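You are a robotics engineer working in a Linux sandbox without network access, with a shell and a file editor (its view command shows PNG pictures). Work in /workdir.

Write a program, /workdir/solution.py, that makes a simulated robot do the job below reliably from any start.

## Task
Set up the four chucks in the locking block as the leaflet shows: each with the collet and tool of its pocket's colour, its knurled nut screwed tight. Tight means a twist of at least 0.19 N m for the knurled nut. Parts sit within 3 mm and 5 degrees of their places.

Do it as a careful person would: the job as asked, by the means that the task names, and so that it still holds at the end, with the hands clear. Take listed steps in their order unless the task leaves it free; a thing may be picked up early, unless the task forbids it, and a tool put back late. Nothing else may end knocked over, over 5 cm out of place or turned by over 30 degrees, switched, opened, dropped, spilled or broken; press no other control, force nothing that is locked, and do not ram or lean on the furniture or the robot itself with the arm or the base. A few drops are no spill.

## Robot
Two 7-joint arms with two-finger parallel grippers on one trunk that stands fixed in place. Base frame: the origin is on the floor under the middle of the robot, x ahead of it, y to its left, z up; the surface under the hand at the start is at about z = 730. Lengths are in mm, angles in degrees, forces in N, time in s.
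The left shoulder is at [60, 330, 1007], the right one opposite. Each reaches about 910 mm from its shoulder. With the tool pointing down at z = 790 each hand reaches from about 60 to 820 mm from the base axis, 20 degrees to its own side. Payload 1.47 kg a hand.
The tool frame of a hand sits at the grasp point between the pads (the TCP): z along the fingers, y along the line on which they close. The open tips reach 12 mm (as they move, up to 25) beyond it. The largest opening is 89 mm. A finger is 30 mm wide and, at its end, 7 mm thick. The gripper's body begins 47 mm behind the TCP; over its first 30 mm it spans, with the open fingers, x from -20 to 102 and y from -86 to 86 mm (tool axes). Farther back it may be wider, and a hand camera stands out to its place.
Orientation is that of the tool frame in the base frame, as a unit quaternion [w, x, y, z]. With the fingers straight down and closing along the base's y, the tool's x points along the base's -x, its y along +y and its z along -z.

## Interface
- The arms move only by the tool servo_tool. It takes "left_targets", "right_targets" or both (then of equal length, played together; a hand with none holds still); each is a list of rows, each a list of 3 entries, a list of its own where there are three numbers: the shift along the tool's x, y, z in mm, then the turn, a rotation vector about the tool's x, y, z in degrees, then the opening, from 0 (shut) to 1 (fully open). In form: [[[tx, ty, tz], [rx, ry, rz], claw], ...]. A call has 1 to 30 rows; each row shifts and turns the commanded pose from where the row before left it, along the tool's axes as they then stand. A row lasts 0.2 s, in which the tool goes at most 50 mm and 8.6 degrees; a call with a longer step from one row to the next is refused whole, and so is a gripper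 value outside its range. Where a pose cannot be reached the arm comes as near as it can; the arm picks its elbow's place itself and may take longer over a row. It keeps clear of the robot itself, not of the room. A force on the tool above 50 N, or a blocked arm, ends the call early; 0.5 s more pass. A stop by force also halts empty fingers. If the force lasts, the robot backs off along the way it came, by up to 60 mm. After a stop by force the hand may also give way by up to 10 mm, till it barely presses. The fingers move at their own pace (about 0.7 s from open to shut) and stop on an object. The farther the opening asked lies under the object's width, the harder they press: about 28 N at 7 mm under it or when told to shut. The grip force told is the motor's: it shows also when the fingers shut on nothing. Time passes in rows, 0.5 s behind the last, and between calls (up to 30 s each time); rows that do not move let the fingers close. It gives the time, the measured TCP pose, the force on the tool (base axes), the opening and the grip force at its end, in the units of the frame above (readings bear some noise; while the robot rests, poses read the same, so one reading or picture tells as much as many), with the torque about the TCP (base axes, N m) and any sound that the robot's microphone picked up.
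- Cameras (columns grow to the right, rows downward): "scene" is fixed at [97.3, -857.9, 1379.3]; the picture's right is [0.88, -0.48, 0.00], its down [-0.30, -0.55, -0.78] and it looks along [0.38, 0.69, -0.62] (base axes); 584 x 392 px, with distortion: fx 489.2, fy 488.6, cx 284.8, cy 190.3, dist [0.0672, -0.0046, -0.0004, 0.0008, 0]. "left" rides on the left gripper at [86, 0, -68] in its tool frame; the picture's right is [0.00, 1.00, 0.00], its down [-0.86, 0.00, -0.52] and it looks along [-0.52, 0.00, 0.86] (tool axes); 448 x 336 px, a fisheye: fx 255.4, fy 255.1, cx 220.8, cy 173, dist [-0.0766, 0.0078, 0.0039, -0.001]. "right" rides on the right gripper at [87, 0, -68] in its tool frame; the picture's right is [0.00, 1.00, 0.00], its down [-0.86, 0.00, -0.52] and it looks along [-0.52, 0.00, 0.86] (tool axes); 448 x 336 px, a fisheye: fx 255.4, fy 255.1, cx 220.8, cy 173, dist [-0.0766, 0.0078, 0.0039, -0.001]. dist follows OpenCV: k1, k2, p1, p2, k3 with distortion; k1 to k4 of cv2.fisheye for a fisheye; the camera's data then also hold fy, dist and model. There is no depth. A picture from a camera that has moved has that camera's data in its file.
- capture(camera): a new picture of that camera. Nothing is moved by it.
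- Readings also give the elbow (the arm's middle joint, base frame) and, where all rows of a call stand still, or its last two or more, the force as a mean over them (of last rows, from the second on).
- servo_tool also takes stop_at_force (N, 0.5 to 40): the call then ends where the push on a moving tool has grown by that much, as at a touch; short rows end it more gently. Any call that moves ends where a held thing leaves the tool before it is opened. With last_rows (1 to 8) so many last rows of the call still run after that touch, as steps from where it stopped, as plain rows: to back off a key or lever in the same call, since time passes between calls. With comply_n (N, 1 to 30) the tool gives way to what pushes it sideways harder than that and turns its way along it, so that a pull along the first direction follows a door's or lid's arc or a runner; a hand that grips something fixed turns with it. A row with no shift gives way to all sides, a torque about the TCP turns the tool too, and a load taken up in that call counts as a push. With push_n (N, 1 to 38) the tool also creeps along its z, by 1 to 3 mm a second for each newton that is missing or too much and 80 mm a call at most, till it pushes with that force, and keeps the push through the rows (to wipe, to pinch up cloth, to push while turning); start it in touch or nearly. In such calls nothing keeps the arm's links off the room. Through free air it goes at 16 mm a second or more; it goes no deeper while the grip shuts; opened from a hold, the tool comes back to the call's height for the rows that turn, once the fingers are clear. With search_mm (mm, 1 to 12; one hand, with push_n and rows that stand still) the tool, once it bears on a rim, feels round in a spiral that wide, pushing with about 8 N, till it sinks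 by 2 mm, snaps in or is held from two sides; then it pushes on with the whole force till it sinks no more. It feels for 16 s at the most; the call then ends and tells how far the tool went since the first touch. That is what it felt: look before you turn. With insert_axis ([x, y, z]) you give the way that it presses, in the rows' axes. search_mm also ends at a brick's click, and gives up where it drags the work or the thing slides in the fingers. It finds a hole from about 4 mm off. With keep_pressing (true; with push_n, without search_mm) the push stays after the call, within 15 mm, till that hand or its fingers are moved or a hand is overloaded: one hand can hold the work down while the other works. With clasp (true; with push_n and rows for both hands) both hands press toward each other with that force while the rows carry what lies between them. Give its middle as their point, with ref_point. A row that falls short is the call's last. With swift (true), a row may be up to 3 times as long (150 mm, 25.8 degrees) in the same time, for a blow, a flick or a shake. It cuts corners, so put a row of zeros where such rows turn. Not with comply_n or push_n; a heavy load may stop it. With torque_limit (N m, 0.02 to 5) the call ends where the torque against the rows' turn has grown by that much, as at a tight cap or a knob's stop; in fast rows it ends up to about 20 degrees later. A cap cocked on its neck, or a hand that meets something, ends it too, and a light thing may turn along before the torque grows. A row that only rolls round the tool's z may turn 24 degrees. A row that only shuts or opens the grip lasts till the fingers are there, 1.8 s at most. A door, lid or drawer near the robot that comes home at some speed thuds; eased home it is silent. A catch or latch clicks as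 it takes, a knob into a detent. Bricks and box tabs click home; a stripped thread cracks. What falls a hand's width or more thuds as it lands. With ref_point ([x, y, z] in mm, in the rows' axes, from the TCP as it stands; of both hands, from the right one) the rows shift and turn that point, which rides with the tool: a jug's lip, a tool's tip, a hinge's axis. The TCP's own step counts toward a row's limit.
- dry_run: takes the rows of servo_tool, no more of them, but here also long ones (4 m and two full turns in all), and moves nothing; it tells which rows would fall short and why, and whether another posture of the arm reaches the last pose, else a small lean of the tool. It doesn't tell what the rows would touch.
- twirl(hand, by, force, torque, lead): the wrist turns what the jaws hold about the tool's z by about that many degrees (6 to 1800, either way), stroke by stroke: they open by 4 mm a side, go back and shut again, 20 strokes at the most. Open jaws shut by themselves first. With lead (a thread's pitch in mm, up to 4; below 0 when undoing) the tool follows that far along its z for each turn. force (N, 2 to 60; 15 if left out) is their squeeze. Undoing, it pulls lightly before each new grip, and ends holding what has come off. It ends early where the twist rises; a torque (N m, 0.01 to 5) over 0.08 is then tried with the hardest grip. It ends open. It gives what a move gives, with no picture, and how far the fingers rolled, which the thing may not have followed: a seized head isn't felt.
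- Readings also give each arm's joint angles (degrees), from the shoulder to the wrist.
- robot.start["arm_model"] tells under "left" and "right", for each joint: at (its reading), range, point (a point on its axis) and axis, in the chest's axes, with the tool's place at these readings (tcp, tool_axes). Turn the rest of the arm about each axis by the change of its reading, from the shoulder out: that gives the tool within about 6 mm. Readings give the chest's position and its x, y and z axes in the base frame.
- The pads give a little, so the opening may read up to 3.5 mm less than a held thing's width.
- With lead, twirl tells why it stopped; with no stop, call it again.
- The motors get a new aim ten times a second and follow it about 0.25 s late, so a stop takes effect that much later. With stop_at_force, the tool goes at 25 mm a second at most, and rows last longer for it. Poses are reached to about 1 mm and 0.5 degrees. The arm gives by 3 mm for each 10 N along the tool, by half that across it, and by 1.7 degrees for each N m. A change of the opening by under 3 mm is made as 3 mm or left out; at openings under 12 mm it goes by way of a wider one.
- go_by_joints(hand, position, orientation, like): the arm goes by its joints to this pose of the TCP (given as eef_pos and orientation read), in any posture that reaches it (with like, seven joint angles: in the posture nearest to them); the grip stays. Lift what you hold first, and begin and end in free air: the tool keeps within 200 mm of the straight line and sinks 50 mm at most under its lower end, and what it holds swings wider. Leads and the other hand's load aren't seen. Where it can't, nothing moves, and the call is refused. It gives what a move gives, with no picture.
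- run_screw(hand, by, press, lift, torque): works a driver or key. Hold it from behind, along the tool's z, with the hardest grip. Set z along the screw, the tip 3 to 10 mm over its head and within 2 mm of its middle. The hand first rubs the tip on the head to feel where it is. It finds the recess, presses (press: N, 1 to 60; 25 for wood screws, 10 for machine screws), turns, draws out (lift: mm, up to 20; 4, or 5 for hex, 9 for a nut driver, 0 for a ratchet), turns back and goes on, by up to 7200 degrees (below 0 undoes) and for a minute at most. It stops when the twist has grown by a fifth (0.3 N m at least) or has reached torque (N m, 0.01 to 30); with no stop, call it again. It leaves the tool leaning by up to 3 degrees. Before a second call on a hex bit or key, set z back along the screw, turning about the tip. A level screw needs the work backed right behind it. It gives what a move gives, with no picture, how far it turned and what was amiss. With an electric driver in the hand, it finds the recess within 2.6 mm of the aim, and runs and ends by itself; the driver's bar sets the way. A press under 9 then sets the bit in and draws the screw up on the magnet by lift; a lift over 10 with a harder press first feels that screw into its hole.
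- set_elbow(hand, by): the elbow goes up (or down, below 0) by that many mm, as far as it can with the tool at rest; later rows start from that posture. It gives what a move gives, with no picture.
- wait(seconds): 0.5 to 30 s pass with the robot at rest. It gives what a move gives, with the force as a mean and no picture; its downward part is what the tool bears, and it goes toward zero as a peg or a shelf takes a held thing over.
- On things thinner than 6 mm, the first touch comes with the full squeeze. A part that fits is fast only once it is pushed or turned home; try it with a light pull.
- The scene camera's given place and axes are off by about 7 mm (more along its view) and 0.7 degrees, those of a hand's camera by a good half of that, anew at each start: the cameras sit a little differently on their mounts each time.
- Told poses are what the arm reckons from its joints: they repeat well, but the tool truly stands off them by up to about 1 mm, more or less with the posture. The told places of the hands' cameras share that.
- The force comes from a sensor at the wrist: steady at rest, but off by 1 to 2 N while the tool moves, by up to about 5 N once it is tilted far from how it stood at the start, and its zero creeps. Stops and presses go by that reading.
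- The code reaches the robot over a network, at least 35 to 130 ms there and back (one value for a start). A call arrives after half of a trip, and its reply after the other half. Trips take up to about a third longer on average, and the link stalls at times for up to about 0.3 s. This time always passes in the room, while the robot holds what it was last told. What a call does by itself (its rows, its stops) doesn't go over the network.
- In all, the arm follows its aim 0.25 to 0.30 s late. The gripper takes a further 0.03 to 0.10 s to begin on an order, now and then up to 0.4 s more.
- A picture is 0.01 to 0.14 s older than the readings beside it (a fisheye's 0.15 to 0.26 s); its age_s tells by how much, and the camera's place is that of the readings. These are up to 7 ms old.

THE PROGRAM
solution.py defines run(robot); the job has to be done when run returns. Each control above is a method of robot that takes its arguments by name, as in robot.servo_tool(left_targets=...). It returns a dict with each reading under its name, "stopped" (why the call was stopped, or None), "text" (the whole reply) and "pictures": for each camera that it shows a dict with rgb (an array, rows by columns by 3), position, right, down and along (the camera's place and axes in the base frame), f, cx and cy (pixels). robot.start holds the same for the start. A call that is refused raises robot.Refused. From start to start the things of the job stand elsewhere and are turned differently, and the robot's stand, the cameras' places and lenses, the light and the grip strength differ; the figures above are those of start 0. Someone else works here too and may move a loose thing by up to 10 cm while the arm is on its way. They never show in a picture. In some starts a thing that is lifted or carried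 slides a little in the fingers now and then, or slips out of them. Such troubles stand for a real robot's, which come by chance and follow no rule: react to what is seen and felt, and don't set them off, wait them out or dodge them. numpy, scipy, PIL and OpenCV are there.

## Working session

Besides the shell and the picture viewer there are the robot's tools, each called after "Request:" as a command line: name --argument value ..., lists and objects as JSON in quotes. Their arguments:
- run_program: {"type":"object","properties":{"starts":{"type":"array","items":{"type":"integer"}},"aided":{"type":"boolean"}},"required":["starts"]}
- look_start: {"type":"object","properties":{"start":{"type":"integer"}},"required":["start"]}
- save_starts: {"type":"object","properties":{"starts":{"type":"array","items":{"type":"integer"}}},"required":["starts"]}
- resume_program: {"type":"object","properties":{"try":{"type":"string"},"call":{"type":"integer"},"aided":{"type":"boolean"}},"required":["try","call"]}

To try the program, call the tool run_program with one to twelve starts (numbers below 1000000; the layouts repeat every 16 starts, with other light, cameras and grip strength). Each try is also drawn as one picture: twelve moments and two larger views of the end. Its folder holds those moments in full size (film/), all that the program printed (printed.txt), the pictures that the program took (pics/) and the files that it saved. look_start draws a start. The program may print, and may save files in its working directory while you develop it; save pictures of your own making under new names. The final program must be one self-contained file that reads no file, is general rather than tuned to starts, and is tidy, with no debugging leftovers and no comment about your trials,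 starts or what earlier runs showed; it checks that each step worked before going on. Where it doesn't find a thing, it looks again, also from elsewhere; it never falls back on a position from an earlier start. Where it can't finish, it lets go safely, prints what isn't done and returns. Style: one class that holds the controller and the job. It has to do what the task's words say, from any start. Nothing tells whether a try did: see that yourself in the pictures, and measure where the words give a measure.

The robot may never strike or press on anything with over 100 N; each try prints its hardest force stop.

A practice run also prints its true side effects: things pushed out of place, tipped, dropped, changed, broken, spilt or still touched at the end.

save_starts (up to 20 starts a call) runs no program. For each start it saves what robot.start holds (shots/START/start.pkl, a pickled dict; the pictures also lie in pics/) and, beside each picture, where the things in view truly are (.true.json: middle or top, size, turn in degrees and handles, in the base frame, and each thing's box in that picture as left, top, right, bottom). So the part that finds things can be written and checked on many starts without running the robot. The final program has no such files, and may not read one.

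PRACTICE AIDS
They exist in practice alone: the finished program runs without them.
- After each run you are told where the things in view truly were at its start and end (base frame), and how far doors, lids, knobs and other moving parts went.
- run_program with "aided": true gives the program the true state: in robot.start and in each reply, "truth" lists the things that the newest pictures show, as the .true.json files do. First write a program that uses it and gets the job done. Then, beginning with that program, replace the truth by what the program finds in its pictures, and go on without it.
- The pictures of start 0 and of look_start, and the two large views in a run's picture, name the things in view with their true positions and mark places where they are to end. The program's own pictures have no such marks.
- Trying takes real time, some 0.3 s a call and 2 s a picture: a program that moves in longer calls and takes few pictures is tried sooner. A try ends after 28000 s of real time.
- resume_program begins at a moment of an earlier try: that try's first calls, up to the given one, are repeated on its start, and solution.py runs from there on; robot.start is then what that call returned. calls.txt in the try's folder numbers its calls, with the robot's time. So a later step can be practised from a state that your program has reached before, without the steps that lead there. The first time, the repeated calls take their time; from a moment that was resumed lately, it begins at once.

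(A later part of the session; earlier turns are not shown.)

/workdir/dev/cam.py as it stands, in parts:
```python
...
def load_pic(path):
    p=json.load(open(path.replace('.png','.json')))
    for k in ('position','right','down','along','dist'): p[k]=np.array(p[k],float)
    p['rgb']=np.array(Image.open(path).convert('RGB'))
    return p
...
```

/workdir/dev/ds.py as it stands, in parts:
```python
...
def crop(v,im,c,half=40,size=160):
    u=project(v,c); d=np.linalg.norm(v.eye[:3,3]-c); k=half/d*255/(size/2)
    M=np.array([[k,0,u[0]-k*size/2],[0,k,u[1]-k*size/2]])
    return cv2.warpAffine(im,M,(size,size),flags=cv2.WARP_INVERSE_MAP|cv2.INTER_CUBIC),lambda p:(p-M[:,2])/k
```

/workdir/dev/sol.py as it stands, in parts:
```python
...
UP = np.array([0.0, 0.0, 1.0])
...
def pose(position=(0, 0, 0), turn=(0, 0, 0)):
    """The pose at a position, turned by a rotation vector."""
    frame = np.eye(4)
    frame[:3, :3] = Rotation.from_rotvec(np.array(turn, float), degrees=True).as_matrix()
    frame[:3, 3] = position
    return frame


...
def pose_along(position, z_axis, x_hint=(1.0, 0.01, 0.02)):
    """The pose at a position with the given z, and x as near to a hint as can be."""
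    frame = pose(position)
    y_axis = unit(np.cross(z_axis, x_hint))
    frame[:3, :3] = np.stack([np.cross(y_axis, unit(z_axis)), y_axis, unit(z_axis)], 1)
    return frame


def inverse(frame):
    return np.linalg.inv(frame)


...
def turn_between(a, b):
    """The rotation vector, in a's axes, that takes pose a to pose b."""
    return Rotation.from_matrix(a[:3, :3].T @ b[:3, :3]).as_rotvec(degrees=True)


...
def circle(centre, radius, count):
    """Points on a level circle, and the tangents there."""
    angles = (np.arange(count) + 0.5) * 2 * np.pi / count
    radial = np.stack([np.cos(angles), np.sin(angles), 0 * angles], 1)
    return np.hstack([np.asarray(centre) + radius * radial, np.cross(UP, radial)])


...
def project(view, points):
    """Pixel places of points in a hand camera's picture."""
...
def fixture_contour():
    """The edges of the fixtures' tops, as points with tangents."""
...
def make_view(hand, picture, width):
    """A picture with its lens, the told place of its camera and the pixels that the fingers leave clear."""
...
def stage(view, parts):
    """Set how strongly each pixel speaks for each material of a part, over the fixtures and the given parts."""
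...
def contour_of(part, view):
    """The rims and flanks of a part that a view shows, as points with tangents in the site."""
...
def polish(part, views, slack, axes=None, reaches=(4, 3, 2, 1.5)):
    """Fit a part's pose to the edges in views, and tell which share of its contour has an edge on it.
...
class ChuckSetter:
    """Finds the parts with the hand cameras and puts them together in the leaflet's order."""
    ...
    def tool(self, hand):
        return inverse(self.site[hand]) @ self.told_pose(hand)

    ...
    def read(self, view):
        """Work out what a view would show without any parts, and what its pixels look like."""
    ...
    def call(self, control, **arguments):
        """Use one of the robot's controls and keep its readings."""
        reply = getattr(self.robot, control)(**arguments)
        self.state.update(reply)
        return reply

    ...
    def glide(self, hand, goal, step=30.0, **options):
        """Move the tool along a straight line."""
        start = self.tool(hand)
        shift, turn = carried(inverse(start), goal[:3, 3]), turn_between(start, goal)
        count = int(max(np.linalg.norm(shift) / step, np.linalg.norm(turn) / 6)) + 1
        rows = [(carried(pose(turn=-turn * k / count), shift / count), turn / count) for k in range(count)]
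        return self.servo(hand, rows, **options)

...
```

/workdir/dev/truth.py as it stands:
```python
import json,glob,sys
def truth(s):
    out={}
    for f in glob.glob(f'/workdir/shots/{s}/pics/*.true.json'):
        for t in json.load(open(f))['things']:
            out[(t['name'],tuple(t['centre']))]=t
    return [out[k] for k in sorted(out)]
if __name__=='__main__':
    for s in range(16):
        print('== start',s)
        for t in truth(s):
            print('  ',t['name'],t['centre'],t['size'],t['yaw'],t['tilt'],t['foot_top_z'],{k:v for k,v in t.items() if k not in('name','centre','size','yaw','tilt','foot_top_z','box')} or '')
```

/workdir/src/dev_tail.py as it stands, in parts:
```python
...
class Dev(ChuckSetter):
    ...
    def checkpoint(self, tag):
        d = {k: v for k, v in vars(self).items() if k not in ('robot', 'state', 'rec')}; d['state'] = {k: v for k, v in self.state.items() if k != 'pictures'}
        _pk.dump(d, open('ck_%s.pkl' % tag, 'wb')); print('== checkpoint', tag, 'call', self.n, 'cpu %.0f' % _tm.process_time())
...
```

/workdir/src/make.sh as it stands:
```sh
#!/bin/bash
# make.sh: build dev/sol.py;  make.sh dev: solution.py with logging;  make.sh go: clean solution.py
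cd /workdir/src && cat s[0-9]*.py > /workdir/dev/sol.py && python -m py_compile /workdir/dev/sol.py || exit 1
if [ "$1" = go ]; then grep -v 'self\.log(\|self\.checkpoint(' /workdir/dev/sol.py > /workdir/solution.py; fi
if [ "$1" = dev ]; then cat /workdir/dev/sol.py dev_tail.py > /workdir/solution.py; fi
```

```bash
cd /workdir; cut -c1-190 runs/014_start0/printed.txt | head -130; ls runs/014_start0 | head -30
```

```text
site {'left': array([488. , -69.7, 741.6]), 'right': array([488.7, -69.5, 742.4])} {'left': array([ 3.1, -2.2, -6.6, -0.8,  0.2, -0. ]), 'right': array([-2.3, -0.3, -5.2,  0.1,  0.3, -0.6])}
== checkpoint chuck call 63 cpu 40
== checkpoint 0063 call 63 cpu 40
#69 t151 seen chuck: err [-0.1  0.2  0.3] tilt 0.0/0 spin -0.0
#69 t151 plan chuck: at [-168.8  -11.    45.9] right cost 3 slant 0 open 52 drop 0.0 -> [   0.  -112.5    6. ] True
#73 t159 track chuck: moved(tool) [-0.3  0.1  0.1] rot [ 0.   0.  -0.1] err [-0.1 -0.   0.3] tilt 0.0/0 spin -0.1 0.54 1417.40 2214.00
#76 t163 track chuck: moved(tool) [ 0.  -0.2  0.1] rot [0.  0.  0.7] err [-0.2  0.   0.2] tilt 0.0/0 spin 0.6 0.54 1496.55 2360.76
#78 t166 shut chuck: w 31.3 g 28
#84 t173 hold chuck: moved(tool) [-0.  -0.3 -0.3] rot [-0.  -0.5  0.4] err [-0.2  0.5  0.7] tilt 0.4/1 spin 0.4 0.63
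#84 t173 shift chuck: [0.1 0.  0.2]
#92 t187 down chuck: True -0.0
#95 t190 placed chuck: err [-0.1  1.   0.4] tilt 0.0/0 spin 1.1
== checkpoint 0095 call 95 cpu 44
#102 t200 seen chuck: err [-0.7 -0.1 -0.3] tilt 0.0/0 spin 0.0
#102 t200 plan chuck: at [102.2 124.7  46.1] left cost 3 slant 0 open 52 drop 0.0 -> [  0.  -37.5   6. ] True
#106 t206 track chuck: moved(tool) [-0.3  0.   0.1] rot [ 0.   0.  -0.2] err [-1.   0.1 -0.3] tilt 0.0/0 spin -0.2 0.63 1138.44 2214.00
#109 t210 track chuck: moved(tool) [ 0.1  0.2 -0. ] rot [0.  0.  0.2] err [-1.  -0.1 -0.3] tilt 0.0/0 spin 0.0 0.58 1521.27 2472.00
#111 t213 shut chuck: w 31.9 g 28
#117 t219 hold chuck: moved(tool) [1.  0.1 0.1] rot [-0.4 -0.4 -0.5] err [-1.   0.8 -0.3] tilt 0.4/0 spin -0.5 0.72
#117 t219 shift chuck: [-0.3  0.4 -1.1]
#126 t233 down chuck: True 0.3
#129 t236 placed chuck: err [-1.  -0.2 -0.4] tilt 0.0/0 spin -1.0
== checkpoint 0129 call 129 cpu 47
#136 t246 seen chuck: err [-0.8  0.3 -0.5] tilt 0.0/0 spin -0.4
#136 t246 plan chuck: at [-183.   335.9   45.9] right cost 6 slant 0 open 52 drop 0.0 -> [  0.  112.5   6. ] True
#141 t257 track chuck: moved(tool) [0.2 0.1 0.1] rot [0.  0.  0.5] err [-0.7  0.2  0.3] tilt 0.0/0 spin 0.2 0.61 1229.21 2114.37
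#145 t262 track chuck: moved(tool) [-0.4  0.1 -0.1] rot [0.  0.  0.1] err [-0.8 -0.2  0.4] tilt 0.0/0 spin 0.3 0.51 1106.47 2027.04
#146 t263 shut chuck: w 31.9 g 28
#152 t269 hold chuck: moved(tool) [ 0.3 -0.4 -0.1] rot [ 0.8 -0.4  0.5] err [-0.1  0.4  0.2] tilt 0.9/0 spin 1.5 0.68
#152 t269 shift chuck: [-0.1 -0.  -0.1]
#156 t279 down chuck: True 0.0
#159 t282 placed chuck: err [-0.5  0.   0.4] tilt 0.0/0 spin 1.1
== checkpoint 0159 call 159 cpu 50
#166 t293 seen chuck: err [-0.9  0.1 -0.4] tilt 0.0/0 spin 0.5
#166 t293 plan chuck: at [-111.    87.8   46. ] left cost 4 slant 0 open 52 drop 0.0 -> [ 0.  37.5  6. ] True
#170 t298 track chuck: moved(tool) [-0.2 -0.2  0. ] rot [0.  0.  0.1] err [-0.9  0.4 -0.4] tilt 0.0/0 spin 0.6 0.55 1307.59 2214.00
#173 t303 track chuck: moved(tool) [-0.3  0.3 -0.1] rot [0.  0.  0.1] err [-1.4  0.3 -0.3] tilt 0.0/0 spin 0.7 0.56 1134.65 2373.12
#178 t308 shut chuck: w 30.9 g 28
#184 t315 hold chuck: moved(tool) [ 1.4  0.2 -0. ] rot [-0.3  0.1  0.3] err [-0.9  0.9  0.2] tilt 0.4/0 spin 0.3 0.67
#184 t315 shift chuck: [-0.1  0.6 -1. ]
#188 t325 down chuck: True 0.4
#191 t328 placed chuck: err [-1.  -0.2 -0.4] tilt 0.0/0 spin -0.0
== checkpoint collet call 191 cpu 53
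== checkpoint 0191 call 191 cpu 53
#198 t337 seen red collet: err [-0.8  0.4 -0.2] tilt 0.0/0
#198 t337 plan red collet: at [-184.9  279.    17.1] right cost 4 slant 0 open 45 drop 0.5 -> [  0.  112.5  76. ] True
#204 t348 track red collet: moved(tool) [0.2 0.1 0. ] rot [0. 0. 0.] err [-0.5  0.2  0.5] tilt 0.0/0 0.57 591.14 666.00
#207 t352 track red collet: moved(tool) [-0.2  0.2  0. ] rot [0. 0. 0.] err [-0.5 -0.   0.5] tilt 0.0/0 0.52 639.29 724.00
#210 t355 shut red collet: w 24.8 g 28
#216 t362 hold red collet: moved(tool) [ 0.  -0.3  0.1] rot [ 1.2 -0.6  0. ] err [0.1 0.9 0.3] tilt 1.3/0 0.59
#216 t362 shift red collet: [ 0.2  0.2 -0. ]
#223 t374 down red collet: False 0.8
#226 t377 placed red collet: err [-0.5  1.   0.4] tilt 0.0/0
== checkpoint 0226 call 226 cpu 56
#233 t387 seen yellow collet: err [-0.1  0.2  0.4] tilt 0.0/0
#233 t387 plan yellow collet: at [-102.  -132.1   16.9] right cost 2 slant 0 open 45 drop 0.5 -> [ 0.  37.5 76. ] True
#238 t395 track yellow collet: moved(tool) [-0.1  0.4 -0. ] rot [0. 0. 0.] err [ 0.3 -0.1  0.4] tilt 0.0/0 0.74 512.54 646.00
#241 t398 track yellow collet: moved(tool) [-0. -0.  0.] rot [0. 0. 0.] err [ 0.2 -0.1  0.4] tilt 0.0/0 0.60 486.43 706.00
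#242 t400 shut yellow collet: w 24.8 g 28
#248 t408 hold yellow collet: moved(tool) [ 0.3 -0.3 -0.1] rot [ 1.2 -0.7 -0. ] err [0.3 0.3 0.8] tilt 1.3/0 0.59
#248 t408 shift yellow collet: [ 0.1  0.1 -0.1]
#255 t421 down yellow collet: False 0.0
#258 t424 placed yellow collet: err [-0.4  1.   0.4] tilt 0.0/0
== checkpoint 0258 call 258 cpu 60
#265 t435 seen green collet: err [-0.7  0.4 -0.3] tilt 0.0/0
#265 t435 plan green collet: at [-115.8  200.    17.1] left cost 2 slant 0 open 45 drop 0.5 -> [  0.  -37.5  76. ] True
#269 t441 track green collet: moved(tool) [-0.1  0.6  0. ] rot [0. 0. 0.] err [-0.8 -0.2 -0.3] tilt 0.0/0 0.52 409.45 620.00
#272 t444 track green collet: moved(tool) [ 0.2  0.1 -0. ] rot [ 0.  0. -0.] err [-0.7 -0.3 -0.3] tilt 0.0/0 0.49 436.60 688.00
#273 t446 shut green collet: w 23.1 g 28
#279 t453 hold green collet: moved(tool) [0.6 0.1 0.1] rot [-0. -1. -0.] err [-0.5 -0.1 -1. ] tilt 1.0/1 0.53
#279 t453 shift green collet: [-0.2  0.2 -1.1]
#286 t466 down green collet: False 0.5
#289 t469 placed green collet: err [-0.  -0.2 -0.4] tilt 0.0/0
== checkpoint 0289 call 289 cpu 63
#296 t478 seen blue collet: err [-0.8  0.  -0.4] tilt 0.0/0
#296 t478 plan blue collet: at [112.  209.8  17. ] left cost 1 slant 0 open 45 drop 0.5 -> [   0.  -112.5   76. ] True
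#300 t485 track blue collet: moved(tool) [-0.2  0.1 -0. ] rot [0. 0. 0.] err [-1.   0.1 -0.4] tilt 0.0/0 0.71 511.46 586.00
#303 t488 track blue collet: moved(tool) [-0.   0.1 -0. ] rot [ 0.  0. -0.] err [-1.2  0.1 -0.4] tilt 0.0/0 0.68 562.58 660.00
#304 t490 shut blue collet: w 24.8 g 28
#310 t497 hold blue collet: moved(tool) [0.9 0.2 0.1] rot [-0.7 -0.4 -0. ] err [-0.3  0.5 -0.2] tilt 0.3/0 0.56
#310 t497 shift blue collet: [-0.2  0.2 -1.1]
#317 t510 down blue collet: False -0.6
#320 t512 placed blue collet: err [-0.1 -0.2 -0.4] tilt 0.0/0
== checkpoint tool call 320 cpu 66
== checkpoint 0320 call 320 cpu 66
#320 t512 plan yellow tool: at [  40.2 -356.    46.9] right cost 13 slant 0 open 28 drop 0.0 -> [ 0.  37.5 76. ] True
#325 t520 track yellow tool: moved(tool) [-0.4 -0.5 -0. ] rot [0. 0. 0.] err [0.1 0.1 0.3] tilt 0.0/0 0.78 208.00 253.76
#328 t525 track yellow tool: moved(tool) [ 0.3  0.3 -0. ] rot [0. 0. 0.] err [ 0.4 -0.2  0.3] tilt 0.0/0 0.69 231.75 325.12
#329 t526 shut yellow tool: w 8.0 g 28
#335 t533 hold yellow tool: moved(tool) [-0.2 -0.3  0.2] rot [ 0.1  0.6 -0. ] err [-0.2  0.5  0.5] tilt 0.4/0 0.83
#335 t533 shift yellow tool: [ 0.2 -0.  -0.3]
#338 t536 hold yellow tool: moved(tool) [ 0.4 -0.1  0.3] rot [ 0.  -1.8  0. ] err [0.7 0.3 0.4] tilt 1.5/0 0.74
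#338 t536 shift yellow tool: [ 0.2  0.1 -0.3]
#338 t536 mouth yellow tool: [0.8 0.5 0.3]
#341 t547 down yellow tool: True -0.3
#344 t550 placed yellow tool: err [-1.4  1.   0.4] tilt 0.0/0
== checkpoint 0344 call 344 cpu 69
#344 t550 plan blue tool: at [  40.3 -205.4   40.9] right cost 4 slant 0 open 32 drop 0.0 -> [   0.  -112.5   76. ] True
#350 t558 track blue tool: moved(tool) [-0.1 -0.1 -0. ] rot [0. 0. 0.] err [0.2 0.2 0.4] tilt 0.0/0 0.48 225.22 351.00
#355 t564 track blue tool: moved(tool) [0.3 0.4 0. ] rot [0. 0. 0.] err [ 0.5 -0.   0.4] tilt 0.0/0 0.49 241.98 459.69
#356 t566 shut blue tool: w 11.5 g 28
#362 t572 hold blue tool: moved(tool) [-0.2 -0.4  0.3] rot [-0.1  0.9 -0.1] err [ 0.1 -0.1  0.1] tilt 1.0/0 0.83
#362 t572 shift blue tool: [ 0.1  0.  -0.3]
#366 t576 hold blue tool: moved(tool) [-0.1 -0.1  0.1] rot [-0.1  0.3 -0. ] err [-0.3  0.1  0.2] tilt 0.2/1 0.87
#366 t576 shift blue tool: [ 0.1  0.  -0.4]
#366 t576 mouth blue tool: [-0.  -0.1  0.1]
#368 t579 down blue tool: True 33.2
Trouble: the blue tool stops 33 mm over its seat
Traceback (most recent call last):
  File "solution.py", line 1463, in work
    self.advance(part)
    ~~~~~~~~~~~~^^^^^^
  File "solution.py", line 1542, in advance
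    ChuckSetter.advance(self, part)
    ~~~~~~~~~~~~~~~~~~~^^^^^^^^^^^^
  File "solution.py", line 1434, in advance
    self.put(move)
    ~~~~~~~~^^^^^^
  File "solution.py", line 1380, in put
    raise RuntimeError('the %s stops %.0f mm over its seat' % (name_of(part), short))
RuntimeError: the blue tool stops 33 mm over its seat

During handling of the above exception, another exception occurred:

Traceback (most recent call last):
  File "solution.py", line 1549, in run
    try: J.run()
         ~~~~~^^
  File "solution.py", line 1471, in run
    self.work()
calls.txt
ck_0063.pkl
ck_0095.pkl
ck_0129.pkl
ck_0159.pkl
ck_0191.pkl
ck_0226.pkl
ck_0258.pkl
ck_0289.pkl
ck_0320.pkl
ck_0344.pkl
ck_chuck.pkl
ck_collet.pkl
ck_end.pkl
ck_tool.pkl
film
film.png
pics
printed.txt
rec.pkl
solution.py
```

```bash
cd /workdir; tail -14 runs/014_start0/calls.txt | cut -c1-260; ls runs/014_start0/pics | tail -8; cat dev/mont.py | head -30; python dev/mont.py $(ls runs/014_start0/pics/*.png | tail -2) -c 2 -s 2
```

```text
356 565.7 s servo_tool
357 567.2 s servo_tool
358 569.0 s servo_tool
359 570.4 s go_by_joints
360 571.2 s servo_tool
361 572.4 s wait
362 572.5 s capture
363 573.6 s servo_tool
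364 574.5 s servo_tool
365 575.6 s wait
366 575.8 s capture
367 578.2 s servo_tool
368 579.4 s wait
369 580.3 s servo_tool
391_right.json
391_right.png
397_right.json
397_right.png
404_right.json
404_right.png
408_right.json
408_right.png
import sys,cv2,numpy as np,glob
def mont(files,out,cols=3,scale=1.0,crop=None):
    ims=[]
    for f in files:
        im=cv2.imread(f)
        if crop: im=im[crop[1]:crop[3],crop[0]:crop[2]]
        im=cv2.resize(im,None,fx=scale,fy=scale,interpolation=cv2.INTER_CUBIC)
        cv2.putText(im,f.split('/')[-1][:-4],(3,14),0,0.5,(0,255,255),1)
        ims.append(im)
    H=max(i.shape[0] for i in ims);W=max(i.shape[1] for i in ims)
    rows=(len(ims)+cols-1)//cols
    M=np.zeros((rows*H,cols*W,3),np.uint8)
    for k,i in enumerate(ims): M[k//cols*H:k//cols*H+i.shape[0],k%cols*W:k%cols*W+i.shape[1]]=i
    cv2.imwrite(out,M)
if __name__=='__main__':
    import argparse
    a=argparse.ArgumentParser(); a.add_argument('files',nargs='+'); a.add_argument('-c',type=int,default=3); a.add_argument('-s',type=float,default=1); a.add_argument('-k',type=int,nargs=4); a.add_argument('-o',default='/workdir/dev/t.png')
    a=a.parse_args(); mont(a.files,a.o,a.c,a.s,a.k)
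```

View /workdir/dev/t.png

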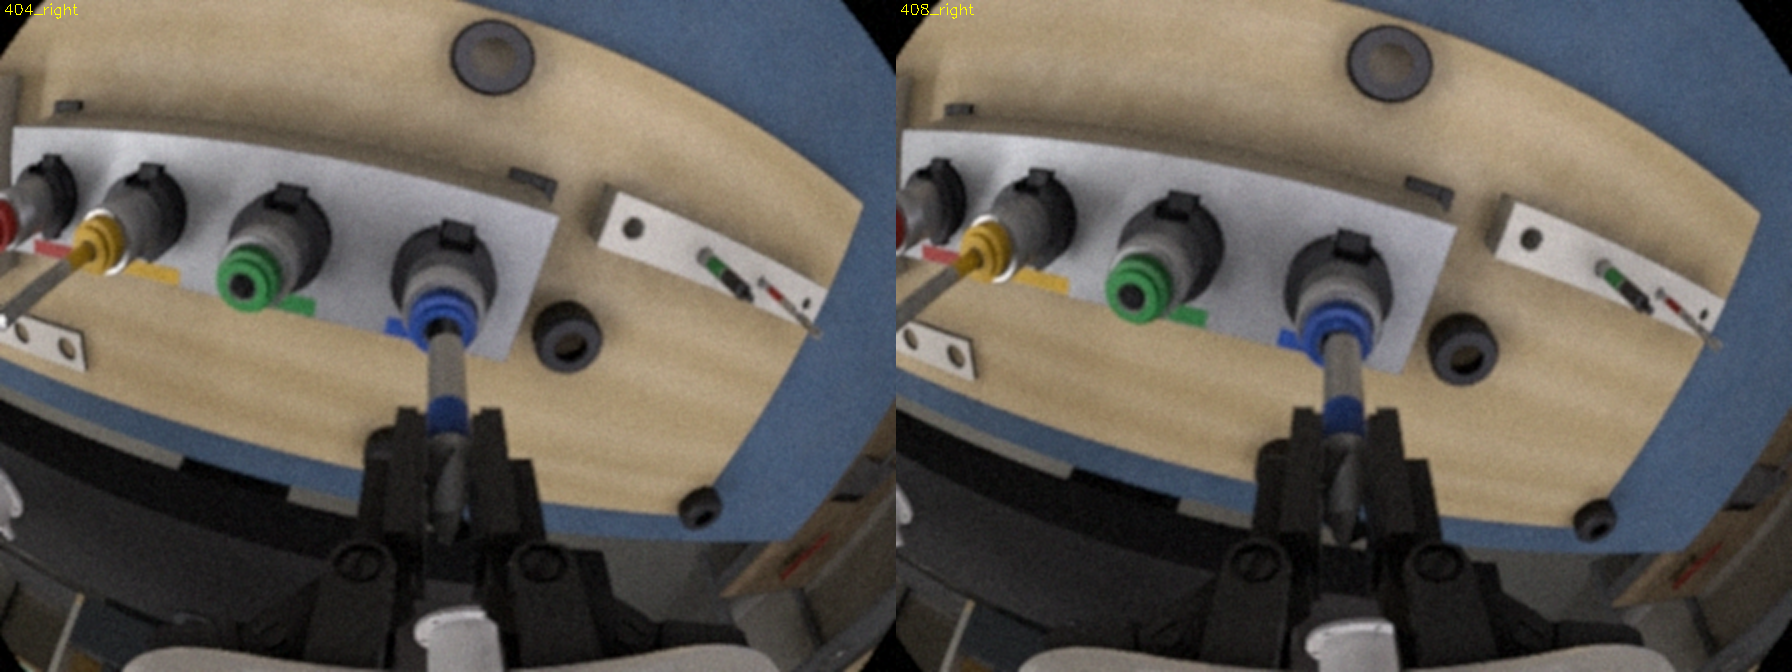

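```bash
cd /workdir/dev && cat > rv.py <<'EOF'
# views of a run: rv.Run(dir).view(call)
from ds import *
import os
class Run:
    def __init__(s,d,ck='end'):
        s.d=d=d if d.startswith('/') else '/workdir/runs/'+d
        s.J=ChuckSetter.__new__(ChuckSetter); vars(s.J).update(pickle.load(open(f'{d}/ck_{ck}.pkl','rb')))
        s.rec=pickle.load(open(f'{d}/rec.pkl','rb')) if os.path.exists(f'{d}/rec.pkl') else []
        caps=[int(l.split()[0]) for l in open(f'{d}/calls.txt') if l.strip().endswith('capture')]
        pics=[f for f in sorted(glob.glob(f'{d}/pics/*.png'),key=lambda f:int(os.path.basename(f).split('_')[0])) if not os.path.basename(f).startswith('000_')]
        s.pic=dict(zip(caps[::-1],pics[::-1]))
    def view(s,call,width=88.8):
        f=s.pic[call]; hand='left' if 'left' in os.path.basename(f) else 'right'
        v=s.J.read(make_view(hand,load_pic(f),width)); v.file=f; return v
def draw(v,parts,c,half=40,size=420,fix=True,im=None):
    im,T=crop(v,v.rgb if im is None else im,c,half,size); im=np.ascontiguousarray(im)
    stage(v,parts)
    for k,p in enumerate(parts):
        for u in T(project(v,contour_of(p,v)[:,:3])): cv2.circle(im,tuple((u*4).round().astype(int)),4,(0,255,255) if k else (255,0,255),-1,cv2.LINE_AA,2)
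    if fix:
        for u in T(project(v,fixture_contour()[:,:3])): cv2.circle(im,tuple((u*4).round().astype(int)),4,(255,128,0),-1,cv2.LINE_AA,2)
    return im
def show(ims,cols=4):
    while len(ims)%cols: ims=ims+[0*ims[0]]
    cv2.imwrite('/workdir/dev/t.png',np.vstack([np.hstack(ims[i:i+cols]) for i in range(0,len(ims),cols)])[...,::-1])
def part_of(r,key='after'): return Record(model=r['model'],pose=r[key] if r[key] is not None else r['before'],slots_known=r['slots'],seated=False)
EOF
cat > t9.py <<'EOF'
from rv import *
R=Run('014_start0'); ims=[]
for r in R.rec:
    if r['tag']=='hold' and r['model'][0]=='tool':
        v=R.view(r['pic'][0],r['width']); p=part_of(r)
        ims.append(draw(v,[p]+r['others'],p.pose[:3,3],30))
        col=[o for o in r['others'] if o.model==('collet',r['model'][1])][0]
        stage(v,[p]+[o for o in r['others'] if o is not col]); f,sh=polish(col,[v],(1.5,1.5,0.2,0,0,0),reaches=(3,2,1.5))
        print(r['pic'],'tip',p.pose[:3,3],'collet',col.pose[:3,3],f.pose[:3,3],sh)
show(ims,4)
EOF
python t9.py
```

```text
(335, 'right') tip [ -0.06  35.94 120.01] collet [ 0.  37.5 76. ] [ 0.05 36.95 76.  ] 0.6037435616587573
(338, 'right') tip [  2.09  37.52 112.94] collet [ 0.  37.5 76. ] [ 0.18 37.04 76.  ] 0.5865407785204437
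(362, 'right') tip [  -0.55 -113.55  119.62] collet [   0.  -112.5   76. ] [  -0.03 -112.25   76.01] 0.5519618214382978
(366, 'right') tip [   0.66 -113.49  112.73] collet [   0.  -112.5   76. ] [   0.22 -112.3    76.01] 0.5370972255739555
```

View /workdir/dev/t.png

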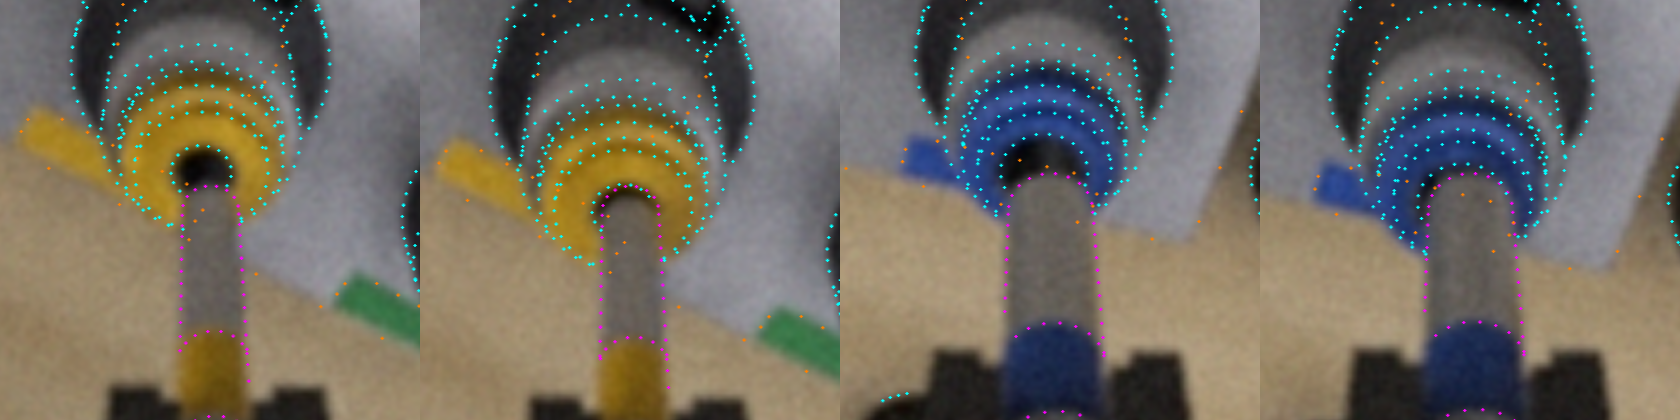

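```bash
cd /workdir && cat > dev/xp.sh <<'EOF'
#!/bin/bash
# xp.sh file.py : experiment with the Dev class; file defines exp(J)
cd /workdir/src && ./make.sh && cat /workdir/dev/sol.py dev_tail.py /workdir/dev/$1 > /workdir/solution.py && echo "Dev.run = exp" >> /workdir/solution.py
EOF
chmod +x dev/xp.sh; echo /workdir/runs/014_start0/ck_end.pkl > dev/resume.txt
cat > dev/x1.py <<'EOF'
def exp(J):
    np.set_printoptions(precision=2)
    h='right'; hold=J.load.hold; p=J.load.part
    tip=lambda: (J.tool(h)@hold)[:3,3]-(0.2,-112.3,110)
    R=(J.tool(h)@hold); R=pose_along((0,0,0),UP,R[:3,0])
    goal=lambda x,y,z: pose((0.2+x,-112.3+y,110+z))@R@inverse(hold)
    def go(x,y,z,**k):
        s=J.glide(h,goal(x,y,z),**k); a=tip(); J.call('wait',seconds=0.5); b=tip()
        print('go',x,y,z,'err',a-(x,y,z),'after wait',b-(x,y,z),'rot',turn_between(J.tool(h),goal(x,y,z)),'F',np.round(J.state[h+'_contact_force'],1),'stop' if s else '')
    for z in (10,10,10,10,7,5,3,2): go(0,0,z)
    for x,y in ((0,0),(1,0),(-1,0),(0,1),(0,-1),(1.7,0),(-1.7,0),(0,1.7),(0,-1.7)):
        print('--'); go(x,y,6); go(x,y,4); go(x,y,2); go(x,y,-6,step=1.0,stop_at_force=3)
EOF
dev/xp.sh x1.py
```

```text
(no output)
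```

Request:
resume_program --try "014_start0" --call 369 --aided true

```text
start 0: the program crashed; ended at 680 s after 88 calls; force stops 0; side effects: tool blue is still touched; picture: runs/015_start0/film.png
truly, at the start (base frame, mm): collet chuck middle [378.0, 18.0, 788.0], turned -18.0 degrees; red collet middle [304.0, 209.0, 759.0], turned 66.0 degrees; twist drill middle [529.0, -375.0, 788.0], turned -90.0 degrees; collet chuck middle [306.0, 266.0, 788.0], turned 93.0 degrees; yellow collet middle [387.0, -202.0, 759.0], turned 56.0 degrees; reamer middle [529.0, -425.0, 789.0], turned -90.0 degrees; collet chuck middle [320.0, -81.0, 788.0], turned 142.0 degrees; green collet middle [373.0, 130.0, 759.0], turned -14.0 degrees; edge finder middle [529.0, -325.0, 781.0], turned -90.0 degrees; collet chuck middle [591.0, 55.0, 788.0], turned 125.0 degrees; blue collet middle [601.0, 140.0, 759.0], turned 23.0 degrees; spot drill middle [529.0, -275.0, 783.0], turned -90.0 degrees; knurled nut middle [330.0, -189.0, 753.0], turned 13.0 degrees; knurled nut middle [591.0, -179.0, 753.0], turned -54.0 degrees; knurled nut middle [321.0, -466.0, 753.0], turned -29.0 degrees; knurled nut middle [450.0, -269.0, 753.0], turned 124.0 degrees
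truly, at the end (base frame, mm): collet chuck middle [489.0, -33.0, 794.0], turned -90.0 degrees; red collet middle [489.0, 42.0, 835.0], turned 51.0 degrees; twist drill middle [529.0, -375.0, 788.0], turned -90.0 degrees; collet chuck middle [489.0, 42.0, 794.0], turned 89.0 degrees; yellow collet middle [489.0, -33.0, 835.0], turned 39.0 degrees; reamer middle [490.0, -33.0, 865.0], turned -61.0 degrees; collet chuck middle [489.0, -182.0, 794.0], turned 89.0 degrees; green collet middle [488.0, -107.0, 835.0], turned -68.0 degrees; edge finder middle [529.0, -325.0, 781.0], turned -90.0 degrees; collet chuck middle [489.0, -107.0, 794.0], turned 91.0 degrees; blue collet middle [489.0, -182.0, 835.0], turned 21.0 degrees; spot drill middle [490.0, -184.0, 893.0], turned -91.0 degrees; knurled nut middle [330.0, -189.0, 753.0], turned 13.0 degrees; knurled nut middle [591.0, -179.0, 753.0], turned -54.0 degrees; knurled nut middle [321.0, -466.0, 753.0], turned -29.0 degrees; knurled nut middle [450.0, -269.0, 753.0], turned 124.0 degrees
0.02 -0.  ] F [0.  0.1 0.7] stop
--
go 1.7 0 6 err [ 0.29 -0.33  0.41] after wait [-0.06 -0.35  0.11] rot [-0.01 -0.02 -0.  ] F [0.2 0.3 0. ] 
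go 1.7 0 4 err [ 0.34  0.75 -0.49] after wait [ 0.44  0.75 -0.39] rot [-0.01 -0.02 -0.  ] F [ 0.2  0.1 -0.1] 
go 1.7 0 2 err [-0.06 -0.55  0.31] after wait [ 0.04 -0.35  0.51] rot [-0.01 -0.02 -0.  ] F [0.2 0.  0.2] 
go 1.7 0 -6 err [ 0.14 -0.25  5.31] after wait [ 0.14 -0.25  5.31] rot [-0.01 -0.02 -0.  ] F [0.1 0.  0.7] stop
--
go -1.7 0 6 err [-0.5  -0.43  0.01] after wait [-0.38 -0.58  0.11] rot [0.42 0.26 0.  ] F [ 0.2  0.  -0.2] 
go -1.7 0 4 err [ 0.09  0.08 -0.39] after wait [-0.01  0.18 -0.39] rot [ 0.01 -0.13 -0.  ] F [ 0.5  0.  -0.1] 
go -1.7 0 2 err [0.19 0.18 0.21] after wait [0.19 0.18 0.41] rot [ 0.01 -0.13 -0.  ] F [ 0.4  0.  -0.2] 
go -1.7 0 -6 err [ 0.18  0.27 -0.19] after wait [0.18 0.27 0.01] rot [-0.38  0.16 -0.01] F [ 0.1  0.  -0.1] 
--
go 0 1.7 6 err [-0.5   0.28  0.11] after wait [-0.3   0.08  0.01] rot [ 0.01 -0.13 -0.  ] F [ 0.3  0.  -0.2] 
go 0 1.7 4 err [-0.    0.08 -0.49] after wait [-0.    0.18 -0.29] rot [ 0.01 -0.13 -0.  ] F [ 0.4  0.  -0.3] 
go 0 1.7 2 err [ 0.25 -0.71  0.61] after wait [-0.18 -0.88  0.31] rot [0.42 0.26 0.  ] F [ 0.2 -0.1 -0.3] 
go 0 1.7 -6 err [-0.36 -0.54  3.21] after wait [-0.36 -0.54  3.21] rot [-0.01 -0.02 -0.  ] F [0.  0.1 0.3] stop
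--
go 0 -1.7 6 err [ 0.5   0.56 -0.09] after wait [ 0.58  0.27 -0.09] rot [-0.38  0.16 -0.12] F [ 0.3  0.3 -0.1] 
go 0 -1.7 4 err [0.04 0.7  0.42] after wait [-0.16  0.5   0.12] rot [ 0.02 -0.25 -0.12] F [0.5 0.2 0. ] 
go 0 -1.7 2 err [ 0.84 -0.31 -0.28] after wait [ 0.74 -0.2  -0.08] rot [ 0.02 -0.25 -0.12] F [ 0.5  0.1 -0.1] 
go 0 -1.7 -6 err [ 0.17 -0.36  5.31] after wait [ 0.27 -0.26  5.31] rot [ 0.43  0.15 -0.11] F [ 0.1 -0.1  0.9] stop
Traceback (most recent call last):
  File "solution.py", line 1551, in run
    J.checkpoint('end'); _pk.dump(J.rec, open('rec.pkl', 'wb')); print('real %.0f s' % (_tm.time() - t0))
    ~~~~~~~~~~~~^^^^^^^
  File "solution.py", line 1535, in checkpoint
    _pk.dump(d, open('ck_%s.pkl' % tag, 'wb')); print('== checkpoint', tag, 'call', self.n, 'cpu %.0f' % _tm.process_time())
    ~~~~~~~~^^^^^^^^^^^^^^^^^^^^^^^^^^^^^^^^^^
AttributeError: Can't get local object 'run.<locals>.<lambda>'
```

```bash
cd /workdir; head -36 runs/015_start0/printed.txt; sed -i "s/if k not in ('robot', 'state', 'rec')/if k not in ('robot', 'state', 'rec', 'survey')/" src/dev_tail.py
```

```text
go 0 0 10 err [ 0.79 -0.02  0.51] after wait [ 0.79 -0.12  0.51] rot [ 0.01 -0.13 -0.  ] F [-0.2  0.3 -0.6] 
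go 0 0 10 err [-0.01  0.48  0.21] after wait [-0.01  0.18 -0.09] rot [ 0.01 -0.13 -0.  ] F [-0.1  0.3 -0.4] 
go 0 0 10 err [-0.01  0.18 -0.09] after wait [-0.01  0.28 -0.09] rot [ 0.01 -0.13 -0.  ] F [-0.2  0.4 -0.4] 
go 0 0 10 err [-0.74 -0.01 -0.19] after wait [-0.74 -0.01 -0.09] rot [ 0.02  0.67 -0.  ] F [ 0.1  0.3 -0.4] 
go 0 0 7 err [-0.46 -0.64  0.11] after wait [-0.46 -0.54  0.11] rot [-0.01 -0.02 -0.  ] F [-0.1  0.4 -0.3] 
go 0 0 5 err [ 0.54  0.46 -0.49] after wait [ 0.54  0.36 -0.39] rot [-0.01 -0.02 -0.  ] F [-0.1  0.3 -0.3] 
go 0 0 3 err [-0.26 -0.94  0.21] after wait [-0.16 -0.84  0.31] rot [-0.01 -0.02 -0.  ] F [ 0.   0.2 -0.3] 
go 0 0 2 err [0.44 0.46 0.01] after wait [0.44 0.36 0.11] rot [-0.01 -0.02 -0.  ] F [-0.1  0.3 -0.2] 
--
go 0 0 6 err [0.69 0.28 0.31] after wait [0.34 0.16 0.11] rot [-0.01 -0.02 -0.  ] F [-0.1  0.5 -0.2] 
go 0 0 4 err [-1.06 -0.14 -0.29] after wait [-0.96 -0.14 -0.29] rot [-0.01 -0.02 -0.  ] F [-0.1  0.3 -0.1] 
go 0 0 2 err [0.44 0.36 0.41] after wait [0.44 0.36 0.11] rot [-0.01 -0.02 -0.  ] F [ 0.   0.2 -0.3] 
go 0 0 -6 err [0.54 0.36 5.21] after wait [0.64 0.36 5.21] rot [-0.01 -0.02 -0.  ] F [-0.2  0.1  0.6] stop
--
go 1 0 6 err [-0.36  0.06  0.11] after wait [-0.46 -0.04 -0.09] rot [-0.01 -0.02 -0.  ] F [-0.1  0.3 -0.4] 
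go 1 0 4 err [ 0.34 -0.14  0.41] after wait [ 0.04 -0.04  0.21] rot [-0.01 -0.02 -0.  ] F [ 0.  -0.1 -0.4] 
go 1 0 2 err [-0.06 -0.14  0.01] after wait [ 0.04 -0.14  0.21] rot [-0.01 -0.02 -0.  ] F [ 0.2  0.2 -0.5] 
go 1 0 -6 err [0.24 0.16 5.41] after wait [0.24 0.06 5.41] rot [-0.01 -0.02 -0.  ] F [-0.3  0.3  0.6] stop
--
go -1 0 6 err [-0.21  0.08 -0.39] after wait [-0.16 -0.04 -0.39] rot [-0.01 -0.02 -0.  ] F [ 0.1  0.  -0.3] 
go -1 0 4 err [ 0.14 -0.14  0.11] after wait [ 0.24 -0.04  0.31] rot [-0.01 -0.02 -0.  ] F [-0.1  0.   0. ] 
go -1 0 2 err [ 0.34 -0.04 -0.09] after wait [ 0.34 -0.04  0.11] rot [-0.01 -0.02 -0.  ] F [ 0.1  0.2 -0.3] 
go -1 0 -6 err [-0.66 -0.24  0.01] after wait [-0.66 -0.24  0.01] rot [-0.01 -0.02 -0.  ] F [-0.1  0.3 -0.3] 
--
go 0 1 6 err [-0.26  0.26 -0.29] after wait [-0.16  0.16 -0.49] rot [-0.01 -0.02 -0.  ] F [-0.1  0.1 -0.3] 
go 0 1 4 err [-0.06  0.06  0.31] after wait [0.04 0.06 0.51] rot [-0.01 -0.02 -0.  ] F [ 0.1 -0.1 -0.3] 
go 0 1 2 err [-0.16  0.26 -0.09] after wait [-0.16  0.26 -0.19] rot [-0.01 -0.02 -0.  ] F [0.1 0.2 0. ] 
go 0 1 -6 err [0.44 0.16 5.31] after wait [0.34 0.16 5.31] rot [-0.01 -0.02 -0.  ] F [0.1 0.1 0.8] stop
--
go 0 -1 6 err [-0.56 -0.24 -0.69] after wait [-0.56 -0.04 -0.69] rot [-0.01 -0.02 -0.  ] F [ 0.2  0.3 -0.2] 
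go 0 -1 4 err [ 0.34 -0.74  0.41] after wait [ 0.34 -0.44  0.81] rot [-0.01 -0.02 -0.  ] F [-0.1  0.3 -0.2] 
go 0 -1 2 err [-0.36  0.16 -0.99] after wait [-0.26  0.06 -0.79] rot [-0.01 -0.02 -0.  ] F [ 0.1 -0.1  0. ] 
go 0 -1 -6 err [0.24 0.06 5.11] after wait [0.24 0.06 5.11] rot [-0.01 -0.02 -0.  ] F [0.  0.1 0.7] stop
--
go 1.7 0 6 err [ 0.29 -0.33  0.41] after wait [-0.06 -0.35  0.11] rot [-0.01 -0.02 -0.  ] F [0.2 0.3 0. ] 
go 1.7 0 4 err [ 0.34  0.75 -0.49] after wait [ 0.44  0.75 -0.39] rot [-0.01 -0.02 -0.  ] F [ 0.2  0.1 -0.1] 
```

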